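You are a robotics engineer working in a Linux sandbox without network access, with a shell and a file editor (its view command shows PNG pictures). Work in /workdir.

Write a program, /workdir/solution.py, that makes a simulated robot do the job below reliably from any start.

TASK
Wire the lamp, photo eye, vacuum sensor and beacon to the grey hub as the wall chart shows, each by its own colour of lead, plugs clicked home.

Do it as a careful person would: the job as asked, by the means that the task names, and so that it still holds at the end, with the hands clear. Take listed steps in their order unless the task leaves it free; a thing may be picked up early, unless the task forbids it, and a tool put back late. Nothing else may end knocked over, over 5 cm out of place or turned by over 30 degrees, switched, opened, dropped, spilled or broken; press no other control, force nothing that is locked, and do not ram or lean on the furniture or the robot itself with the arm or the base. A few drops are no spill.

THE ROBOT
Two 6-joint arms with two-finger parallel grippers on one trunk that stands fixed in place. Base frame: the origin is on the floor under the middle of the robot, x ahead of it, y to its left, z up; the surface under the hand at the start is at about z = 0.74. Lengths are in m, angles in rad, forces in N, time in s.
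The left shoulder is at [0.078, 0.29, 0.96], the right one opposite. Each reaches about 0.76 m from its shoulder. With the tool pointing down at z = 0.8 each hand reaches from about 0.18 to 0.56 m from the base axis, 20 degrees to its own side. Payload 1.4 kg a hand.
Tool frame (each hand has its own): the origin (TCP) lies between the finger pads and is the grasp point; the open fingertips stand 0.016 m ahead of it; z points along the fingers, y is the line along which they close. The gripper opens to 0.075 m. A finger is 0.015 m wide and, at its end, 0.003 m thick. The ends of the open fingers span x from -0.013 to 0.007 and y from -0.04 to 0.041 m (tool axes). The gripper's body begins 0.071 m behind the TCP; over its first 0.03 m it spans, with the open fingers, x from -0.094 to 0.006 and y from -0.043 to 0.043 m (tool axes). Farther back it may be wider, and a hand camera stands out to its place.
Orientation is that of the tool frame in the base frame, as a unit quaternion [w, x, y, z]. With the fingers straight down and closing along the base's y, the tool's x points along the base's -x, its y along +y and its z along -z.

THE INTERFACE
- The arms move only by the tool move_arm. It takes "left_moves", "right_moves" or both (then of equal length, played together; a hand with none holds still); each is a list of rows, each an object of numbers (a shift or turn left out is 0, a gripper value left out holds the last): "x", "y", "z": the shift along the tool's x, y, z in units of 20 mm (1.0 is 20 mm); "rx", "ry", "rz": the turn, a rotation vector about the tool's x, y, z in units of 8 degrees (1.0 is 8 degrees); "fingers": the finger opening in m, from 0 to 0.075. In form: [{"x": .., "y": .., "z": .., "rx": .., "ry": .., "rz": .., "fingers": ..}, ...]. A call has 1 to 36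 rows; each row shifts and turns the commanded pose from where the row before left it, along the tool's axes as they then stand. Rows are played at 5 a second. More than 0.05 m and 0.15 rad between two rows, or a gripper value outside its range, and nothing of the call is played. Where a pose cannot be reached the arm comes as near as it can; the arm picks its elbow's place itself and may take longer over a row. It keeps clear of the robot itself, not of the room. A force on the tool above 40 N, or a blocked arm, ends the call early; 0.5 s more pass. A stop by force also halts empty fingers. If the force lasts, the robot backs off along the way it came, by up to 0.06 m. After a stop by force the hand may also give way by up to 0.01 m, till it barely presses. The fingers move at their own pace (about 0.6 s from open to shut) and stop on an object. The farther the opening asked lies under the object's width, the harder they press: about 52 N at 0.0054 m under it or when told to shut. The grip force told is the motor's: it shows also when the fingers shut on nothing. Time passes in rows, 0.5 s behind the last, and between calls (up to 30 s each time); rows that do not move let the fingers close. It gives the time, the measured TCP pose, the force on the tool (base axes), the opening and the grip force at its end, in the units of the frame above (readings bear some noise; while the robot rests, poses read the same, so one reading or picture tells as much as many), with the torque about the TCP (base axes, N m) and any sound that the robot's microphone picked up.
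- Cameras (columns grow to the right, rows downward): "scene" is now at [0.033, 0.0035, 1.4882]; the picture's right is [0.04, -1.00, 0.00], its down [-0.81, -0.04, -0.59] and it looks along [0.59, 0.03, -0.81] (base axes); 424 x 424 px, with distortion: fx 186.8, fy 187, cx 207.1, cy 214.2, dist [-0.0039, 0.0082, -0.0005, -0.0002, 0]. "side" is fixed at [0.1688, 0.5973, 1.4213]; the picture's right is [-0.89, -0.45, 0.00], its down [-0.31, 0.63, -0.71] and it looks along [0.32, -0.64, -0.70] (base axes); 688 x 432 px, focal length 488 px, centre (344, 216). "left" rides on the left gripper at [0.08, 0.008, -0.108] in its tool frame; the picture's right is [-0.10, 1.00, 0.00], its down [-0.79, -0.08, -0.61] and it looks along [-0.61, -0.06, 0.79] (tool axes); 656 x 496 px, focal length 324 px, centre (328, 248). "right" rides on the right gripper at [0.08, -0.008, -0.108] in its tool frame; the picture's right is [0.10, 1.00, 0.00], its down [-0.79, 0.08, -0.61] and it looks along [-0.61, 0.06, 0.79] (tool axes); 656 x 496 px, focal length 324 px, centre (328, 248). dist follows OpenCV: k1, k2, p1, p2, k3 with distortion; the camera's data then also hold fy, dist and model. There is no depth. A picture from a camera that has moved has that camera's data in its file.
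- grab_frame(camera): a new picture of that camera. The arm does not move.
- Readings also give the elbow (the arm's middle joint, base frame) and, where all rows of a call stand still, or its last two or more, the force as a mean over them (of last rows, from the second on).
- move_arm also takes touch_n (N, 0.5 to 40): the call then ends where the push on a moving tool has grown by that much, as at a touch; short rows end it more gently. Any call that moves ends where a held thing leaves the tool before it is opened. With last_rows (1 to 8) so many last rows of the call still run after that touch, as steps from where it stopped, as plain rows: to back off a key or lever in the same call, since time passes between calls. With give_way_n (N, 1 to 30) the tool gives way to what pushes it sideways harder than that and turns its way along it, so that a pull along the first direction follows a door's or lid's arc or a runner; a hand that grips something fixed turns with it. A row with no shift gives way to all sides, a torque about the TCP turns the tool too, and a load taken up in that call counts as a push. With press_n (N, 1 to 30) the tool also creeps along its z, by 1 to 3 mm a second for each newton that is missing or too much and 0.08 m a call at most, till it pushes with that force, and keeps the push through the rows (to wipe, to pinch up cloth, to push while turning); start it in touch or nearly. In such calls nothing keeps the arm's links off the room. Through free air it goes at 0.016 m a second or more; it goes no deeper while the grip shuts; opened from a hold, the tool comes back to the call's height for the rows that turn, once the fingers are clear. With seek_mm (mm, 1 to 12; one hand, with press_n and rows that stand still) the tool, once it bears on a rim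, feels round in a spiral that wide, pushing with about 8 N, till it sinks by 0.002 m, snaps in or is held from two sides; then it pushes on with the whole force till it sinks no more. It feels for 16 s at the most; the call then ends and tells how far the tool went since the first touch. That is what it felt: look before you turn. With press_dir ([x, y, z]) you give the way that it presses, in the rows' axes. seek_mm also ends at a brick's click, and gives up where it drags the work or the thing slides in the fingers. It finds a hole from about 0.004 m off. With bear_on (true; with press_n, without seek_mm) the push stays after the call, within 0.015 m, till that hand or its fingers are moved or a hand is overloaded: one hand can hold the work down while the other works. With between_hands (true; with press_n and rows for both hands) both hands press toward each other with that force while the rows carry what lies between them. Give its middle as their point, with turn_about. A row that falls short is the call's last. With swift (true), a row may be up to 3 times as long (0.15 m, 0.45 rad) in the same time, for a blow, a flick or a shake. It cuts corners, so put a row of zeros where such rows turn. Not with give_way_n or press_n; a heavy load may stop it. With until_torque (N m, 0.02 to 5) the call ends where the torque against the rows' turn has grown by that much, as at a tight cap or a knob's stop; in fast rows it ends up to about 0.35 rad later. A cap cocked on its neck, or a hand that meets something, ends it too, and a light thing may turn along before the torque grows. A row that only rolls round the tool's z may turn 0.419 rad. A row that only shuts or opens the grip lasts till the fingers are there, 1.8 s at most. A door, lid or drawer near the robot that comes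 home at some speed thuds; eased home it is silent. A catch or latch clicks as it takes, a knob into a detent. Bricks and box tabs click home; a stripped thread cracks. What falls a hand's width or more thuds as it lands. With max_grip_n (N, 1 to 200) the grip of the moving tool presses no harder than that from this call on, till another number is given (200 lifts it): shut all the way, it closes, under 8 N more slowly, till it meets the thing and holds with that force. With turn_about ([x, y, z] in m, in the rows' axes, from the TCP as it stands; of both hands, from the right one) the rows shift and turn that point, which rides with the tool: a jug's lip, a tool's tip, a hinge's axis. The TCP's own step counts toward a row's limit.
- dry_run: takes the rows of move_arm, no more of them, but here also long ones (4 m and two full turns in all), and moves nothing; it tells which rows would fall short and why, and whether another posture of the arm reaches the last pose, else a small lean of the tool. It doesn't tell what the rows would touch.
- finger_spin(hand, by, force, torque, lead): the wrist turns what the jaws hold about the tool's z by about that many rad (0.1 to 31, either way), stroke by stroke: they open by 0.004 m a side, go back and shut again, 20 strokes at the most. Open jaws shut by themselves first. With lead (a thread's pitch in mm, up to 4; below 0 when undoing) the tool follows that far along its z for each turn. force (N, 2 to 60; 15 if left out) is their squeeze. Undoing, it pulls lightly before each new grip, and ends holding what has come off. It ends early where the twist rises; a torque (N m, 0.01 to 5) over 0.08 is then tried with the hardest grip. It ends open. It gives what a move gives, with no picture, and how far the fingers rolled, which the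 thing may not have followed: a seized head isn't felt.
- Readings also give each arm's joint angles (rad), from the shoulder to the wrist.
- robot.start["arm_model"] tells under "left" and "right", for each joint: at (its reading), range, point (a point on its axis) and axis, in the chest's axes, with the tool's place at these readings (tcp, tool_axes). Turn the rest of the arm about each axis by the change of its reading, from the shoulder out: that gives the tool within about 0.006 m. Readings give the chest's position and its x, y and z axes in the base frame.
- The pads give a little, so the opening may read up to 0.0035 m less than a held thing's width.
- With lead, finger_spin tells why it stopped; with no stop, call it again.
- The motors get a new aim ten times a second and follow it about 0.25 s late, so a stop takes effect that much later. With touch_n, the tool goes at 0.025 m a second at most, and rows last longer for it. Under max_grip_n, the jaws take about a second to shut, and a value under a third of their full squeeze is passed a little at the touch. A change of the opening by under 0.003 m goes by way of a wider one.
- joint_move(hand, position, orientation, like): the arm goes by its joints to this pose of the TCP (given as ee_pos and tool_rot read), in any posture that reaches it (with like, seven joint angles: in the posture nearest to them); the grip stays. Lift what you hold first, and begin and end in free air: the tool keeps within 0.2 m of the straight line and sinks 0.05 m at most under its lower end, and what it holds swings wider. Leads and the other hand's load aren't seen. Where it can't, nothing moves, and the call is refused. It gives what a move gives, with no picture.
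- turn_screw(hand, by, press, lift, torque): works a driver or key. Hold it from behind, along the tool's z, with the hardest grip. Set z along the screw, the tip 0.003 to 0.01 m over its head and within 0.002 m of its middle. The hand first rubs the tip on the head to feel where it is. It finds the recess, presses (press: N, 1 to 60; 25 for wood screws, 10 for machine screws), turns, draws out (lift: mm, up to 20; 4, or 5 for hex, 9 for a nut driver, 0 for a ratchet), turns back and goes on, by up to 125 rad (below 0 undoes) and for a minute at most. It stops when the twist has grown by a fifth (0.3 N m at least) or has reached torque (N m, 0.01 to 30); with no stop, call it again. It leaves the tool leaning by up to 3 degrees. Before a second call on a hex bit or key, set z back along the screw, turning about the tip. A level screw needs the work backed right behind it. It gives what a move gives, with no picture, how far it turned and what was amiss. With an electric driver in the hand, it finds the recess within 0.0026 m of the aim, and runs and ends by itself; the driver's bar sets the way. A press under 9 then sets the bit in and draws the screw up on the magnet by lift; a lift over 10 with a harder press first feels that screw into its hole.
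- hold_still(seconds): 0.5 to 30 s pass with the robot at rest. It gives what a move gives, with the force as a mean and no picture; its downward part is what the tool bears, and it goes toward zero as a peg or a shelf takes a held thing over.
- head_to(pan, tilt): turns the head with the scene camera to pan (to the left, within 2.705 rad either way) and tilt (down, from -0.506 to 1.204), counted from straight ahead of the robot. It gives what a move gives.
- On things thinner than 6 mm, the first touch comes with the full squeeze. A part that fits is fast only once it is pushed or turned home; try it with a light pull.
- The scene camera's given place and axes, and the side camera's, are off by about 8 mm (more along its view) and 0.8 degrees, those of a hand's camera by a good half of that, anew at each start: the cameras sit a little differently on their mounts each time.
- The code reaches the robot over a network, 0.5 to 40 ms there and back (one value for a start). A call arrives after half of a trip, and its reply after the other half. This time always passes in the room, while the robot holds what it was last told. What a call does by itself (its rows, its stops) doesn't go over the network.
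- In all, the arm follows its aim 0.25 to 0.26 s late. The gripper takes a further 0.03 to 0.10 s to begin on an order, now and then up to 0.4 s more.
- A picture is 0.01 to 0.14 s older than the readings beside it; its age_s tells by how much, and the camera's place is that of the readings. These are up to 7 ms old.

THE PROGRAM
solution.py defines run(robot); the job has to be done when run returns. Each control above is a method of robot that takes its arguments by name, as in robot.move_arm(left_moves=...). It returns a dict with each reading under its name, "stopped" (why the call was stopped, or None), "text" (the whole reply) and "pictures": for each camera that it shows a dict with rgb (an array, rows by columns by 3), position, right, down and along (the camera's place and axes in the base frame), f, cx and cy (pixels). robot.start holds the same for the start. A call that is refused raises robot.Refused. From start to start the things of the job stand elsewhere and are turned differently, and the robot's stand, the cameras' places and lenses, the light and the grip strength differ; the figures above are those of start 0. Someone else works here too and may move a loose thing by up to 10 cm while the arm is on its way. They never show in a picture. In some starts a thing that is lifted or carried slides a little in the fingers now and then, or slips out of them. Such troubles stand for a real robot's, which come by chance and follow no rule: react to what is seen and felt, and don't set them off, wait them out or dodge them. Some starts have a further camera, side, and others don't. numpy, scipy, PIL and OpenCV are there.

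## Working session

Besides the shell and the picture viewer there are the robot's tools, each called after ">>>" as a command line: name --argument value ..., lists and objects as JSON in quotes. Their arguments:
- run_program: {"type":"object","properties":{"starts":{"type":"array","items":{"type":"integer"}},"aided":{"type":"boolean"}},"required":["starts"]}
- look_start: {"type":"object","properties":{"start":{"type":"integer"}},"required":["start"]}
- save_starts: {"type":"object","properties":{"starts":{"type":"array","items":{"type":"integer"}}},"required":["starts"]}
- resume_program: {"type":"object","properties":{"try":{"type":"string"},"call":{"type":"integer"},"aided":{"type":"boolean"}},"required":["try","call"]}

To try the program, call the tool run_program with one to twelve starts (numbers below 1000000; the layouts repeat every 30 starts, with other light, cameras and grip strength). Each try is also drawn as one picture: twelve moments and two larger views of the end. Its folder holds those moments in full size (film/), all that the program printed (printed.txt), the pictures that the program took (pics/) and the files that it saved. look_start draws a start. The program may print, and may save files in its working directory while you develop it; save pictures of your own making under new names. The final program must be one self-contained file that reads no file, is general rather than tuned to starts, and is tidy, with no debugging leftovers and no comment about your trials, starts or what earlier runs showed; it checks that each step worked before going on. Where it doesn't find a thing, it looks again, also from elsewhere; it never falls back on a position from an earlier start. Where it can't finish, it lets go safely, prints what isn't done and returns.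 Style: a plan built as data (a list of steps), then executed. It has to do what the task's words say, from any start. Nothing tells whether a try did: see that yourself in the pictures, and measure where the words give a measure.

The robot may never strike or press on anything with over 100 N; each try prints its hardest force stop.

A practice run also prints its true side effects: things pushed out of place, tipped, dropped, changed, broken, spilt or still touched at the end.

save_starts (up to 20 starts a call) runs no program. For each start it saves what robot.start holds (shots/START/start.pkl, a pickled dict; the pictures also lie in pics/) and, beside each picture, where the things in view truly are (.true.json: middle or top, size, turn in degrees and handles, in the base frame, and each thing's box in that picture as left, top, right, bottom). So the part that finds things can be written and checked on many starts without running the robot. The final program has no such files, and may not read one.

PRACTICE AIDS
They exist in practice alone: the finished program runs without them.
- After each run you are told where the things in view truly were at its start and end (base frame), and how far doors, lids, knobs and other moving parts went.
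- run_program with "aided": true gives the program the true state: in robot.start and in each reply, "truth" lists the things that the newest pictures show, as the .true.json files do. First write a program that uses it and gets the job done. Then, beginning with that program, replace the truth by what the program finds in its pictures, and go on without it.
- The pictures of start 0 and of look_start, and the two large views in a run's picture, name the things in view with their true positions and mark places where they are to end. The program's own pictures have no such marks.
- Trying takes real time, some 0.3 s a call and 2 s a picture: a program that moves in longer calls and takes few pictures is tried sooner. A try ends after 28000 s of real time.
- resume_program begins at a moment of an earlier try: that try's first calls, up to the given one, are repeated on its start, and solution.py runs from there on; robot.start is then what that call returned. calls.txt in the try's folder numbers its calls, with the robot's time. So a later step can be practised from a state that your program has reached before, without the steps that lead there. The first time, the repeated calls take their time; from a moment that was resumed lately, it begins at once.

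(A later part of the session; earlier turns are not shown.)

View /tmp/m.png

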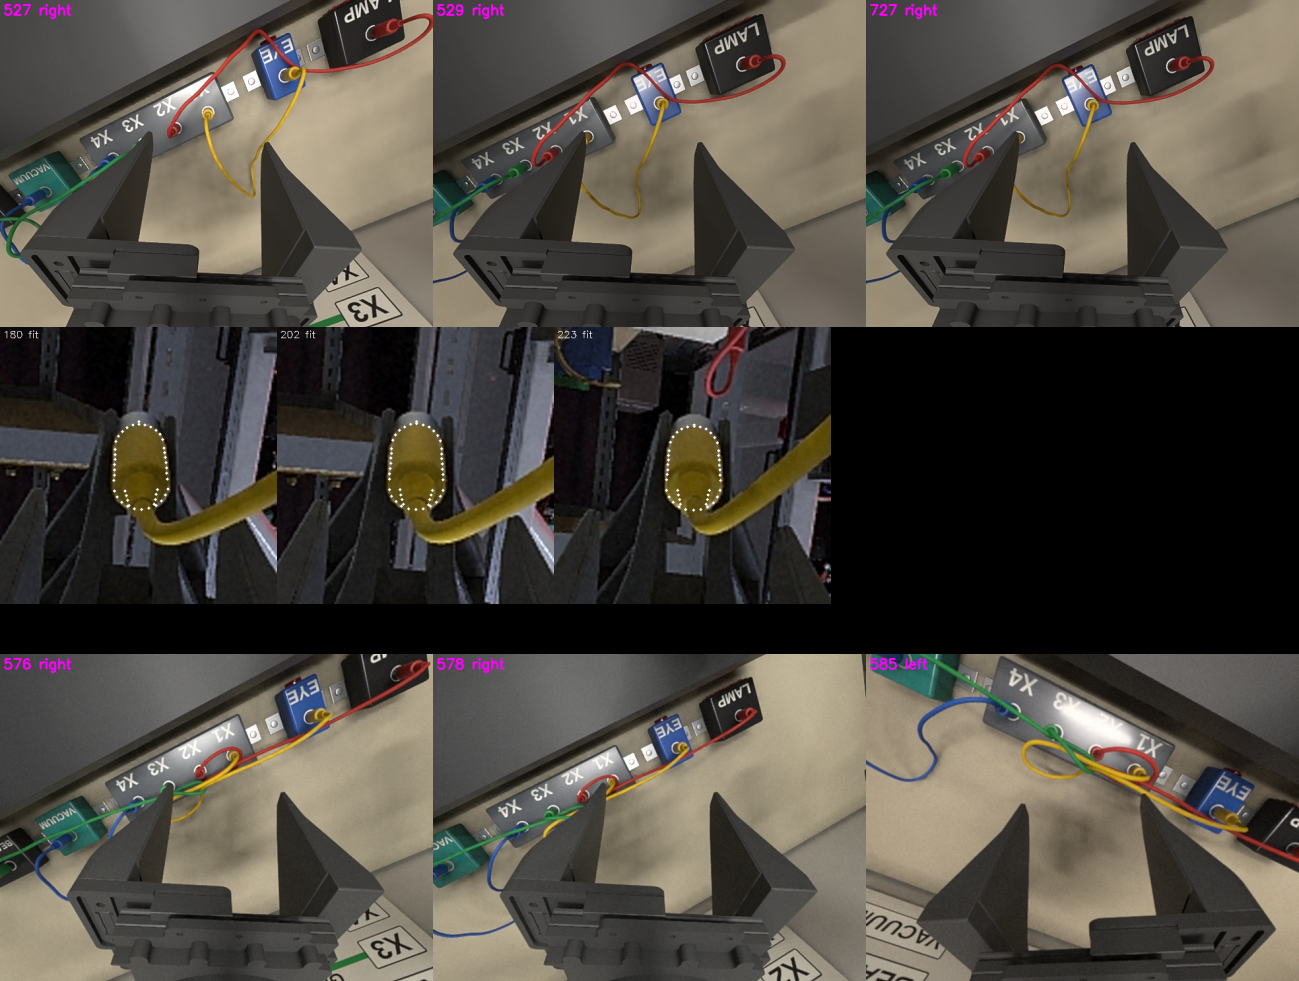

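```bash
cd /workdir; wc -l src/*.py; cat src/d_arm.py src/e_job.py
```

```text
  198 src/a_core.py
  365 src/b_vision.py
  218 src/c_world.py
  314 src/d_arm.py
  247 src/e_job.py
  579 src/f_job.py
 1921 total


# ---------------------------------------------------------------- the arms

STIFFNESS = np.array([75.0, 75.0, 75.0, 20.0, 20.0, 8.0])
FRICTION = np.array([0.002, 0.008, 0.004, 0.002, 0.002, 0.003])
ROW_SHIFT, ROW_TURN, MOST_ROWS = 0.02, np.radians(8), 36
GRIP_RANGE = (0.0105, 0.015)
CLEAR_SIGHT = unit(np.array([-0.33, 0.0, 0.944]))


class Arm:
    """One arm. Poses and joint angles are true ones unless they are called readings or aims."""

    def __init__(self, robot, hand, bench):
        self.robot, self.hand, self.bench = robot, hand, bench
        self.calibration = bench.calibration
        self.reply = robot.start
        self.aim, self.astray = self.reading(), False
        self.wound = np.zeros(6)
        self.other = None
        self.held = self.gripped = None
        self.setbacks, self.dice = 0, np.random.default_rng(0)

    def reading(self):
        w, x, y, z = self.reply[f"{self.hand}_tool_rot"]
        return np.array(self.reply[f"{self.hand}_ee_pos"]), Rotation.from_quat([x, y, z, w]).as_matrix()

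    @property
    def width(self):
        return self.reply[f"{self.hand}_width"]

    @property
    def force(self):
        return np.array(self.reply.get(f"{self.hand}_mean force", self.reply[f"{self.hand}_force"]))

    @property
    def lag(self):
        return norm(self.aim[0] - self.reading()[0])

    @property
    def pose(self):
        return self.calibration.poses(self.hand, inverse(self.hand, *self.reading()), self.calibration.state)[0]

    @property
    def joints(self):
        return self.joints_for(*self.pose)

    def joints_for(self, p, R):
        return inverse(self.hand, p - R @ self.calibration.tool_shift(self.hand), R)

    def readings_at(self, q):
        return q - self.calibration.joint_error(self.hand, q)

    def aim_for(self, q):
        return forward(self.hand, self.readings_at(q))

    def sprung(self, readings, push, point):
        """The joint aims with which the joints' springs push down at a point that is given in tool axes."""
        p, R, points, axes = chain(self.hand, readings)
        torque = np.cross(axes, (p + R @ point)[..., None, :] - points) @ (-push * UP)
        return np.clip(readings + torque / STIFFNESS, JOINT_LOW, JOINT_HIGH)

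    def margin(self, q):
        offsets = self.calibration.state[Calibration.PART[self.hand]][:6]
        return np.minimum(joint_margin(q), joint_margin(q - offsets))

    def effort(self, q):
        """A cost for postures: the way there, joints near their limits, a straight elbow, and variety after setbacks."""
        margin = self.margin(q)
        cost = 0.15 * norm(q - self.joints) + 3 * np.maximum(0.25 - margin, 0) + 3 * np.maximum(0.9 - q[..., 2], 0)
        return np.where(margin > 0.07, cost + 0.3 * min(self.setbacks, 4) * self.dice.random(cost.shape), np.inf)

    def room(self, q, width, travelling=False):
        """The gap between each ball of the arm and what stands round it."""
        return self.bench.distance(arm_balls(self.hand, q, width), travelling) - BALL_RADII

    def travel_gap(self, q, width):
        mine, theirs = arm_balls(self.hand, q, width), arm_balls(self.other.hand, self.other.joints, self.other.width)
        return np.minimum(self.bench.distance(mine, True) - BALL_RADII, gaps_between(mine, theirs)).min(-1)

    def listen(self, reply):
        for line in reply["text"].splitlines():
            self.bench.heard |= {sound for sound in ("snap", "pop") if line.startswith("heard") and sound in line}
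        return reply

    def play(self, aims, width=None, rest=0):
        """Send the tool through these aims, one to a row."""
        aims = [self.aim, *aims]
        aims += aims[-1:] * rest
        for first in range(0, len(aims) - 1, MOST_ROWS):
            p, R = map(np.array, zip(*aims[first:first + MOST_ROWS + 1]))
            back = np.swapaxes(R[:-1], 1, 2)
            steps = np.c_[apply(back, np.diff(p, axis=0)) / ROW_SHIFT, rotvec(back @ R[1:]) / ROW_TURN].round(9)
            rows = [dict(zip(("x", "y", "z", "rx", "ry", "rz"), step)) for step in steps.tolist()]
            if width is not None:
                rows[0]["fingers"] = float(width)
            try:
                self.reply = self.other.reply = self.listen(self.robot.move_arm(**{f"{self.hand}_moves": rows}))
            except self.robot.Refused as refusal:
                raise Setback(str(refusal)) from refusal
            if self.reply["stopped"]:
                self.aim, self.astray = self.reading(), True
                raise Setback(self.reply["stopped"])
            if short := re.search(r"row (\d+):.*?short by ([\d.]+) m", self.reply["text"]):
                row = int(short[1])
                self.aim, self.astray = (p[row] - float(short[2]) * unit(p[row] - p[row - 1]), R[row]), True
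                raise OutOfReach(f"the {self.hand} arm cannot go on")
            self.aim = p[-1], R[-1]
            for step in np.diff(inverse(self.hand, p, R), axis=0):
                self.wound = np.clip(self.wound + step, -FRICTION, FRICTION)

    def anchor(self):
        """Rows are relative, and the robot drops what it cannot reach of them; so agree on the aim afresh."""
        if not self.astray:
            return
        aim, told = self.reading(), [list(self.reply[f"{self.hand}_{name}"]) for name in ("ee_pos", "tool_rot", "joint angles")]
        with suppress(self.robot.Refused):
            reply = self.robot.joint_move(hand=self.hand, position=told[0], orientation=told[1], like=told[2])
            self.reply = self.other.reply = self.listen(reply)
            self.aim, self.astray, self.wound = aim, False, np.zeros(6)
        if self.lag > 0.02 and norm(self.force) < 6:
            self.aim = self.reading()

    def follow(self, path, step, width=None, rest=0):
        """Play a dense path of aims in rows no longer than `step`."""
        p, R = path
        turns = norm(rotvec(np.swapaxes(R[:-1], 1, 2) @ R[1:]))
        length = np.cumsum(np.maximum(norm(np.diff(p, axis=0)) / step, turns / 0.12))
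        marks = np.linspace(0, length[-1], int(length[-1]) + 2)[1:-1]
        self.play([(p[i], R[i]) for i in [*np.searchsorted(length, marks) + 1, -1]], width, rest)

    def aim_at(self, p, R, step=0.012, width=None, rest=0):
        share = np.linspace(0, 1, 300)[:, None]
        before, axes = self.aim
        self.follow((before + share * (p - before), axes @ turn(share * rotvec(axes.T @ R))), step, width, rest)

    def slide(self, p, R, step=0.012, width=None, rest=0):
        """Move the tool in a straight line."""
        self.aim_at(*self.aim_for(self.joints_for(p, R)), step, width, rest)

    def sweep(self, poses):
        self.play([self.aim_for(self.joints_for(*pose)) for pose in poses])

    def shift(self, offset, step=0.012, rest=0):
        self.aim_at(self.aim[0] + offset, self.aim[1], step, rest=rest)

    def draw(self, poses, most_lag):
        """Slide through these poses until the hand is held back sideways, and tell how many it has got to."""
        for count, pose in enumerate(poses):
            self.slide(*pose)
            if norm((self.aim[0] - self.reading()[0]) * [1, 1, 0.5]) > most_lag:
                return count
        return len(poses)

    def settle(self, p, R, tolerance, way, slack, steps=6):
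        """Lead the aim on until the soft joints have brought the tool to this pose, within `slack` along the way."""
        wanted, axes = self.aim_for(self.joints_for(p, R))
        force = self.force
        for _ in range(steps):
            at, turned = self.reading()
            miss, twist = wanted - at, rotvec(axes @ turned.T)
            miss -= way * (miss @ way if abs(miss @ way) < slack else np.copysign(slack / 2, miss @ way))
            if norm(miss) < tolerance and norm(twist) < 0.025:
                return
            step = inverse(self.hand, at + miss, turn(0.8 * twist) @ turned) - inverse(self.hand, at, turned)
            unwinding = np.where(abs(step) > 0.002, np.copysign(FRICTION, step) - self.wound, 0)
            gain = 1.0 if norm(miss) > 0.006 else 0.85
            self.aim_at(*forward(self.hand, inverse(self.hand, *self.aim) + gain * step + unwinding), 0.008)
            if self.lag > 0.025 or norm(self.force - force) > 18:
                self.aim_at(*self.reading())
                raise Setback(f"the {self.hand} hand is held back")

    def route(self, goal, width):
        """A path of joint angles that keeps clear: straight for the tool or the joints, bent aside if need be."""
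        start = self.joints
        need = min(0.02, self.travel_gap(np.array([start, goal]), width).min() - 0.003)

        def path(straight, bend, count):
            share = np.linspace(0, 1, count)[:, None]
            p, R = forward(self.hand, start + share * (goal - start))
            p = p + straight * (p[0] + share * (p[-1] - p[0]) - p)
            return inverse(self.hand, p + np.minimum(1, 2 * np.sin(np.pi * share)) * bend, R)

        lowest = (arm_balls(self.hand, path(1, 0, 6)[1:-1], width)[..., 2] - BALL_RADII).min()
        lift = np.clip(OVER_LEADS - lowest, 0, min(0.06, 0.15 * norm(goal - start)))
        bends = np.transpose(grid([0, 0.05, -0.05, 0.11], [0, 0.08, -0.08], sorted({0, lift, 0.03, 0.07, 0.13})))
        least_margin = min(0.05, self.margin(np.array([start, goal])).min() - 0.01)
        for bend, straight in itertools.product(bends[np.argsort(norm(bends - lift * UP))], (1, 0.5, 0)):
            q = path(straight, bend, 40)
            if self.margin(q).min() > least_margin and self.travel_gap(q, width).min() > need:
                return path(straight, bend, 900)
        raise Setback(f"no clear way for the {self.hand} arm")

    def travel(self, goal, width=None, rest=1):
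        self.anchor()
        p, R = self.aim_for(self.route(goal, max(self.width, width or 0)))
        fade = np.linspace(1, 0, len(p))[:, None]
        path = p + fade * (self.aim[0] - p[0]), turn(fade * rotvec(self.aim[1] @ R[0].T)) @ R
        self.follow(path, 0.025 if self.held else 0.038, width, rest)
        if self.lag > 0.025:
            self.follow((path[0][::-1], path[1][::-1]), 0.025, rest=2)
            self.astray = True
            raise Setback(f"the {self.hand} hand is held back")

    def grip(self, width):
        self.play([], width, rest=3)

    def take(self, plug):
        """Close on a plug that is at this pose, and tell whether the fingers hold just that."""
        local = plug.seen_from(*self.pose)
        self.grip(0)
        if GRIP_RANGE[0] < self.width < GRIP_RANGE[1]:
            self.held = self.gripped = Plug(plug.colour, local.centre * [1, 0, 1], unit(local.axis * [1, 0, 1]))
        return self.held is not None

    def check_held(self, view):
        """Measure how the plug sits between the fingers: about as it was gripped, unless it has clearly slid."""
        if self.width < GRIP_RANGE[0]:
            raise Setback("the plug has left the fingers")
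        p, R = view.tool
        slide, sink, tip = grid(np.arange(-9, 10) * 0.0015, np.arange(-4, 5) * 0.0015, np.arange(-8, 9) * 0.08)
        tipped = turn(np.outer(tip, [0, 1, 0]))
        axes = tipped @ self.gripped.axis
        centres = PAD + tipped @ (self.gripped.centre - PAD) + slide[:, None] * axes + sink[:, None] * np.cross(axes, [0, 1, 0])
        scores = plug_scores(view, self.held.colour, p + centres @ R.T, axes @ R.T, 0.0011)
        scores -= 5 * abs(slide) + 15 * abs(sink) + 0.3 * abs(tip)
        near, far = (Plug(self.held.colour, centres[k], axes[k]).moved(p, R)
                     for k in (np.argmax(scores - (tip != 0) - (abs(slide) > 0.005)), scores.argmax()))
        plug, share = fit_plug(view, near, self.gripped.moved(p, R), R, [0.0015, 0.0003, 0.0015], [0.02, 0.006, 0.02])
        if share < 0.85:
            slid, better = fit_plug(view, far, far, R, [0.0015, 0.0003, 0.0015], [0.08, 0.006, 0.08])
            end_on = slid.axis @ unit(slid.centre - view.place) > 0.975
            if better > max(share + 0.15, 0.7 if share < 0.5 else 0.88) and not end_on:
                plug, share, self.gripped = slid, better, slid.seen_from(p, R)
        if share > 0.5:
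            self.held = plug.seen_from(p, R)

    def park(self, lift=0):
        place = np.array([0.28 + lift / 2, -0.35 * SIDE[self.hand], 0.98 + lift])
        goal = inverse(self.hand, place, turn([0, -6 * lift, 0]) @ FINGERS_DOWN)
        if norm(goal - self.joints) > 0.2:
            self.travel(goal, rest=0)

    def exert(self, push, point):
        self.astray = True
        with suppress(OutOfReach):
            self.aim_at(*forward(self.hand, self.sprung(inverse(self.hand, *self.reading()), push, point)), 0.007, rest=2)

    def rub(self, p, R, reach, point):
        """Lead the tool round this pose in a spiral at its present height, pushing down lightly."""
        share = np.r_[0, 0, np.linspace(0.25, 1, 32), 0, 0]
        places = p * [1, 1, 0] + self.pose[0][2] * UP + reach * share[:, None] * heading(9 * np.pi * share)
        aims = list(zip(*forward(self.hand, self.sprung(self.readings_at(self.joints_for(places, R)), 5, point))))
        with suppress(OutOfReach):
            self.aim_at(*aims[0])
            self.play(aims)

    def picture(self):
        return self.listen(self.robot.grab_frame(camera=self.hand))["pictures"][self.hand]

    def look(self, learn=False):
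        """Take a picture; with `learn`, the rings in it first improve the calibration."""
        picture, calibration = self.picture(), self.calibration
        place, axes = nominal_mount(self.hand)
        R = picture_axes(picture) @ axes.T
        q = inverse(self.hand, picture["position"] - R @ place, R)
        tool, camera = calibration.poses(self.hand, q, calibration.state)
        view = View(picture, *camera)
        view.hide_hand(*tool, self.width)

        def add(rings):
            calibration.add(self.hand, q, view.focal, rings)
            view.tool, (view.place, view.axes) = calibration.poses(self.hand, q, calibration.state)

        if learn and self.sighting_count() < 5:
            if not (rings := calibration.match(self.hand, q, view)):
                return view
            add(rings)
            calibration.sightings.pop()
        if learn:
            found = [find_ring(view, socket, 0.008) for socket in calibration.sockets.values()]
            if rings := {k: view.project(ring) - view.middle for k, ring in enumerate(found) if ring is not None}:
                add(rings)
        return view

    def sighting_count(self):
        return sum(sighting[0] == self.hand for sighting in self.calibration.sightings)

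    def viewpoints(self, target, distances, leans):
        """Postures in the clear from which the camera sees the target, and how far each leans."""
        distance, lean, toward, roll = grid(distances, leans, np.arange(8) * np.pi / 4, np.arange(12) * np.pi / 6)
< truncated lines 301-306 >
....sighting_count() > 3 else 0.045)]
        if not len(good):
            raise Setback(f"the {self.hand} camera cannot get a view")
        return q[good], lean[good]

    def best_viewpoint(self, target, distance, like=None):
        """The cost and the posture for looking down on a place, if wanted with tool axes like the given ones."""
        q, lean = self.viewpoints(target, [distance, distance + 0.04], [0, 0.2, 0.4, 0.65])
        cost = self.effort(q) + 2 * lean + 2 * lean ** 2
        if like is not None:
            cost += 1.2 * norm(rotvec(like.T @ forward(self.hand, q)[1]))
        return cost.min(), q[cost.argmin()]

    def look_at(self, target, distance, like=None):
        self.other.park()
        self.travel(self.best_viewpoint(target, distance, like)[1], OPEN)
        return self.look(learn=True)


# ---------------------------------------------------------------- choosing poses

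FRONT_GRIP, REAR_GRIP, GRIP_SPACING = 0.0175, -0.002, 0.0195
PICK_OPENING, PINCH_OPENING, TAKE_OPENING, RELEASE_OPENING = 0.027, 0.013, 0.04, 0.03
PUSHES = (11, 20, 27)
# Angles in degrees from the fingers' direction to the plug's, toward the camera, and what each costs.
PASSING_ANGLES = {-105: 0, -90: 0.1, -120: 0.25, 111: 0.45, 125: 1.3}
SHIFTING_ANGLES = {-55: 0.4, -70: 0.1, -90: 0, -120: 0.2, 60: 0.4, 90: 0.1, 115: 0.5}
PINCHING_ANGLES = {-70: 0.5, -90: 0, -110: 0.5, 70: 0.5, 90: 0, 110: 0.5}
SEATING_ANGLES = {0: 0, -8: 0.3, 15: 1.0, -15: 0.8, -28: 1.7, -40: 2.2}
# A lead keeps the bend that it lay in. Its loop falls toward the wall if the plugs are turned so as to open that bend.
SPLAYS = {"first": 1.9, "wide": 1.3, "narrow": -1.9}


@dataclass
class TableGrasp:
    """A way to have the fingers round a lying plug."""
    cost: float
    arm: Arm
    plug: Plug
    along: float
    opening: float
    angle: float
    roll: float

    def pose(self):
        yaw = np.arctan2(self.plug.axis[1], self.plug.axis[0])
        R = grasp_axes(heading(yaw), closing_line(yaw, heading(yaw), self.roll + np.pi * (self.angle > 0)), self.angle)
        centre = np.minimum(self.plug.centre, [np.inf, np.inf, TABLE + BODY_RADIUS + 0.001])
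        return centre + self.along * heading(yaw) - R @ PAD, R


def spare_room(gaps, balls, centre, growth):
    """The least gap, after an allowance that grows with the distance from the work."""
    return (gaps - growth * np.clip(norm(balls - centre) - 0.02, 0, 0.2)).min(-1)


def closing_line(yaw, axis, roll):
    level = np.cross(UP, heading(yaw))
    return level * np.cos(roll)[..., None] + np.cross(axis, level) * np.sin(roll)[..., None]


def held_angle(plug):
    return np.arctan2(plug.axis[0], plug.axis[2])


def held_along(plug):
    return (PAD - plug.centre) @ plug.axis


def plug_in_hand(colour, angle, along):
    axis = np.array([np.sin(angle), 0, np.cos(angle)])
    return Plug(colour, PAD - along * axis, axis)


def lifted(p, R):
    back = p - 0.025 * R[..., 2]
    return back + UP * np.maximum(TRAVEL_FLOOR + 0.035 - back[..., 2:], 0.02)


def table_grasp(arm, plug, along, angles, opening=PICK_OPENING):
    """The cheapest grasp at one place along a lying plug."""
    angle, roll = np.radians(grid(list(angles), [0, 8, -8, 16, -16, 24, -24, 32, -32]))
    p, R = TableGrasp(0, arm, plug, along, opening, angle, roll).pose()
    q = arm.joints_for(p, R)
    cost = np.maximum(arm.effort(q), arm.effort(arm.joints_for(lifted(p, R), R))) + 8 * roll ** 2
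    cost += np.repeat(list(angles.values()), len(angle) // len(angles))
    balls = arm_balls(arm.hand, q, opening)
    over_table = np.where(BALL_RADII > 0.006, balls[..., 2] - TABLE, 1)
    gaps = [arm.bench.distance(balls) - 0.002, arm.bench.lying_distance(balls, plug.centre), over_table]
    spare = spare_room(np.minimum.reduce(gaps) - BALL_RADII, balls, plug.centre + along * plug.axis, 0.06)
    cost += np.where(spare > -0.0035, 300 * np.maximum(0.003 - spare, 0), np.inf)
    best = cost.argmin()
    return TableGrasp(cost[best], arm, plug, along, opening, angle[best], roll[best])


def clutter(bench, plug, along, opening=PICK_OPENING):
    """The share of the ground between a plug and the outsides of the open fingers that leads cover."""
    out = np.arange(0.008, opening / 2 + 0.005, 0.001)
    s, across = grid(np.linspace(-0.007, 0.007, 8), np.r_[-out, out])
    points = plug.centre + np.outer(along + s, plug.axis) + np.outer(across, np.cross(UP, plug.axis))
    others = bench.covered(points, [colour for colour in COLOURS if colour != plug.colour])
    return np.mean(others | bench.covered(points, [plug.colour]) & (abs(across) > 0.011))


def turn_wanted(arm, q, name):
    """How far the plug that the arm holds in this socket is still to be turned about the vertical.

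    A lead leaves the hand toward the camera. Its splay counts from the robot's side, away from the other socket.
    """
    bench, partner = arm.bench, arm.bench.partner(name)
    span = bench.sockets[partner] - bench.sockets[name]
    splay = SPLAYS["first" if partner not in bench.plugged else "narrow" if bench.narrow(name) else "wide"]
    x, base = forward(arm.hand, q)[1][..., 0], SIDE[arm.hand] * q[..., 0]
    return np.pi + np.sign(span[1]) * splay - base - (np.arctan2(x[..., 1], x[..., 0]) - base) % (2 * np.pi)


def seating_pose(arm, held, name):
    """The cheapest turn of the hand about the plug in this socket: cost and tool axes."""
    bench, socket = arm.bench, arm.bench.sockets[name]
    upright = Rotation.align_vectors([-UP], [held.axis])[0].as_matrix()
    R = turn(np.outer(np.arange(72) * np.pi / 36, UP)) @ upright
    p = socket + SEATED * UP - R @ held.centre
    q, above = arm.joints_for(p, R), arm.joints_for(p + 0.06 * UP, R)
    cost = np.maximum(arm.effort(q), arm.effort(above)) - 0.1 * norm(q - arm.joints)
    if bench.cramped:
        cost += np.interp(abs(turn_wanted(arm, q, name)), [0, 0.35, 0.9, 2, 6], [0, 0.25, 0.7 if bench.narrow(name) else 1.8, 2.5, 5])
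    else:
        cost += 0.1 * R[:, 0, 0]
    spare = np.minimum.reduce([spare_room(arm.room(at, RELEASE_OPENING), arm_balls(arm.hand, at, RELEASE_OPENING), socket, 0.06)
                               for at in (q, above)])
    cost += np.where(spare > 0.002, 100 * np.maximum(0.01 - spare, 0), np.inf)
    # A push is an aim far below the hand, and the robot takes no aim that lies in its own body.
    pushing = arm_balls(arm.hand, arm.sprung(arm.readings_at(q), PUSHES[1], held.centre), 0.013)
    cost += np.clip(70 * (BALL_RADII + 0.003 - box_distance(pushing, *PLATFORM)).max(-1), 0, 2)
    return cost.min(), R[cost.argmin()]


def plan_stroke(arm, way):
    """Tool poses a tenth of a radian apart that turn the held plug about the vertical, and which is the present one."""
    p, R = arm.pose
    centre, turns = p + R @ arm.held.centre, turn(np.outer(way * np.arange(-8, 9) / 10, UP))
    places, axes = centre + turns @ (p - centre), turns @ R
    q = arm.joints_for(places, axes)
    spare = spare_room(arm.room(q, RELEASE_OPENING), arm_balls(arm.hand, q, RELEASE_OPENING), centre, 0.06)
    free = (arm.margin(q) > 0.05) & (spare > min(0.002, spare[8] - 0.001))
    back, on = (np.cumprod(side).sum() for side in (free[7::-1], free[9:]))
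    return list(zip(places, axes))[8 - back:9 + on], back


def seating_costs(arm, sockets):
    """For each angle at which the arm could hold a plug to seat it in one of the sockets, the cost."""
    costs = {angle: cost + min(seating_pose(arm, plug_in_hand(None, np.radians(angle), REAR_GRIP), name)[0] + extra
                               for name, extra in sockets.items()) for angle, cost in SEATING_ANGLES.items()}
    return {angle: cost for angle, cost in costs.items() if np.isfinite(cost)}


def passing_costs(arms, sockets):
    """For each giver and angle at which it could hold a plug, the extra cost of getting it seated by the other hand."""
    def misfit(giving, taking):
        return np.inf if giving > 0 and (taking > 0 or giving + taking < 110) else 0.025 * abs(abs(giving) + taking - 108)

    table = []
    for giver in arms:
        seating = seating_costs(giver.other, sockets).items()
        table.append([cost + min((onward + misfit(angle, other) for other, onward in seating), default=np.inf)
                      for angle, cost in PASSING_ANGLES.items()])
    return {giver: dict(zip(PASSING_ANGLES, costs - np.min(table, initial=10))) for giver, costs in zip(arms, table)}


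def with_turning(costs, giver, plug):
    """Plugs are passed on pointing to the giver's side; turning one that way drags its lead about, or even twists it."""
    turning = np.arccos(np.clip(plug.axis @ heading(np.radians(-70 * SIDE[giver.hand])), -1, 1))
    return {angle: cost + 0.4 * turning + 2 * (angle > 0) * max(turning - 1.3, 0) for angle, cost in costs.items()}


def taking_way(p, R):
    """The taker comes down on the lead from above, then forward along it."""
    return [p - 0.05 * R[..., 2] + 0.05 * UP, p - 0.04 * R[..., 2] + 0.006 * UP, p - 0.022 * R[..., 2], p]


def plan_passing(giver, sockets):
    """The giver's posture, and the taker's place along the plug, angle and line of closing; None if there is no way.

    The giver stays steep, so that the lead cannot come to lie on it.
    """
    bench, taker, held = giver.bench, giver.other, giver.held
    now, angles = held.moved(*giver.pose), seating_costs(taker, sockets)
    along = min(REAR_GRIP, held_along(held) - GRIP_SPACING)
    if not angles or along < -0.009:
        return None
    behind, y, z, yaw, dip = grid([0.02, 0.07, 0.12, 0.17], np.linspace(-0.16, 0.16, 5), [0.89, 0.92, 0.95],
                                  np.radians(np.arange(0, 360, 15)), np.radians([0, 10, 20, 30, 40]))
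    place, axis = np.c_[bench.hub[0] + behind, y, z], heading(yaw) * np.cos(dip)[:, None] - np.outer(np.sin(dip), UP)
    rolls = np.radians(np.arange(-45, 46, 15)) + np.pi * (held_angle(held) > 0)
    R = grasp_axes(axis[:, None], closing_line(yaw[:, None], axis[:, None], rolls), held_angle(held))
    giving = giver.joints_for(place[:, None] - R @ held.centre, R)
    giving_cost = giver.effort(giving) + np.where(R[..., 2, 2] < -0.62, 1.5 * R[..., 2, 2], np.inf)
    giving_cost += (3 * norm((place - now.centre)[:, :2]) + 5 * abs(z - 0.925) + 6 * np.maximum(0.11 - behind, 0)
                    + 0.3 * np.arccos(np.clip(heading(yaw) @ now.axis, -1, 1)))[:, None]
    good = np.isfinite(giving_cost).any(1) & bench.within_reach(held.colour, place, axis)
    place, axis, yaw, giving, giving_cost = (values[good] for values in (place, axis, yaw, giving, giving_cost))
    tilt, angle = np.radians(grid([0, 15, -15, 30, -30, 180, 165, 195, 150, 210], list(angles)))
    R = grasp_axes(axis[:, None], closing_line(yaw[:, None], axis[:, None], tilt), angle)
    way = [taker.joints_for(p, R) for p in taking_way((place + along * axis)[:, None] - R @ PAD, R)]
    taking_cost = np.maximum(taker.effort(way[0]), taker.effort(way[-1])) + 1.5 * R[..., 2, 2] + 1.5 * np.sin(tilt) ** 2
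    taking_cost += np.tile(list(angles.values()), len(tilt) // len(angles)) + (1 if bench.cramped else -0.25) * R[..., 2, 0]
    cost = giving_cost[:, :, None] + taking_cost[:, None] + 2 * (angle > 0) * (held_angle(held) > 0)
    choices = np.argwhere(np.isfinite(cost))
    choices = choices[np.argsort(cost[tuple(choices.T)])]
    stages = [(0.013, way[-1], TAKE_OPENING), (0.013, way[-1], 0.013), (RELEASE_OPENING, way[-1], 0.013)]
    for batch in np.array_split(choices[:40000], 100):
        for giver_width, taking, taker_width in stages + [(0.013, q, TAKE_OPENING) for q in way[:-1]]:
            k, g, t = batch.T
            mine, theirs = arm_balls(giver.hand, giving[k, g], giver_width), arm_balls(taker.hand, taking[k, t], taker_width)
            room = np.minimum(bench.distance(mine, True), bench.distance(theirs, True)) - BALL_RADII
            batch = batch[(spare_room(gaps_between(mine, theirs), mine, place[k, None], 0.12) > 0.0025) & (room.min(-1) > 0.012)]
        for k, g, t in batch:
            return giving[k, g], along, angle[t], R[k, t, :, 1]
    return None


def plan_laying(arm, sockets, tries):
    """Where to lay the held plug so that it is easy to pick up for passing on, even if its lead pushes it astray."""
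    bench, now = arm.bench, arm.held.moved(*arm.pose)
    givers = passing_costs((arm, arm.other), sockets)
    angle = np.degrees(held_angle(arm.held))
    angles = {np.copysign(np.clip(abs(angle), 58, 125), angle): 0}
    options, caution = [], min(1 + tries / 2, 3)
    for x, y, yaw in zip(*grid([0.08, 0.12, 0.16], np.linspace(-0.2, 0.2, 9), np.arange(12) * np.pi / 6)):
        plug = Plug(now.colour, np.array([bench.hub[0] + x, y, TABLE + BODY_RADIUS]), heading(yaw))
        grasp = table_grasp(arm, plug, held_along(arm.held), angles)
        if np.isfinite(grasp.cost) and bench.within_reach(plug.colour, plug.centre, plug.axis):
            grasp.cost += 3 * norm(plug.centre - now.centre) + 0.5 * np.arccos(np.clip(plug.axis @ now.axis, -1, 1))
            grasp.cost += 12 * max((now.centre - plug.centre) @ now.axis, 0)
            grasp.cost += crowding(bench, plug.centre + 0.01 * plug.axis, plug.colour)
            strayed = Plug(plug.colour, plug.centre + [0.02 * caution, 0, 0], unit(plug.axis + [0.15 * caution, 0, 0]))
            grasp.cost += caution * min(8, *(table_grasp(giver, strayed, FRONT_GRIP, with_turning(costs, giver, plug)).cost
                                             for giver, costs in givers.items()))
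            options.append(grasp)
    return min(options, key=lambda grasp: grasp.cost, default=None)


def plan_swinging(arm, pinch, socket):
    """The cost and the tool poses for turning a pinched lead round its plug, away from the robot."""
    share = np.linspace(0, 1, 13)[:, None, None]
    first, way, lean = grid(np.r_[-0.4, 0, 0.4, 2.74, 3.14, 3.54], [1, -1], [0, 0.2, -0.2])
    bearing = np.arctan2(*(pinch - socket)[1::-1])
    yaws = share * (way * (-way * bearing % (2 * np.pi)))[:, None] * UP
    swings = turn(yaws.reshape(-1, 3)).reshape(*yaws.shape, 3)
    R = turn(np.outer(lean, [0, 1, 0])) @ swings @ turn(np.outer(first, UP)) @ FINGERS_DOWN
    rise = np.sin(np.pi * share)
    p = socket + swings @ (pinch - socket) * (1 - rise * [0.3, 0.3, 0]) + 0.012 * rise * UP
    q, above = arm.joints_for(p, R), arm.joints_for(p + 0.07 * UP, R)
    free = np.cumprod((np.minimum(arm.margin(q), arm.margin(above)) > 0.07) & (arm.room(q, 0.02).min(-1) > 0), 0)
    cost = 0.2 * abs(np.sin(first)) + abs(lean) - 0.3 * free.sum(0) + 0.1 * norm(q[0] - arm.joints)
    cost = np.where(free[6], cost, np.inf)
    best = cost.argmin()
    return cost[best], arm, list(zip(p[:, best], R[:, best]))[:free[:, best].sum()]


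def crowding(bench, place, colour):
    """A cost for the other leads round a place on the table."""
    around = place + np.arange(0.004, 0.04, 0.004)[:, None, None] * CIRCLE
    return 15 * bench.covered(around, [other for other in COLOURS if other != colour]).mean()
```

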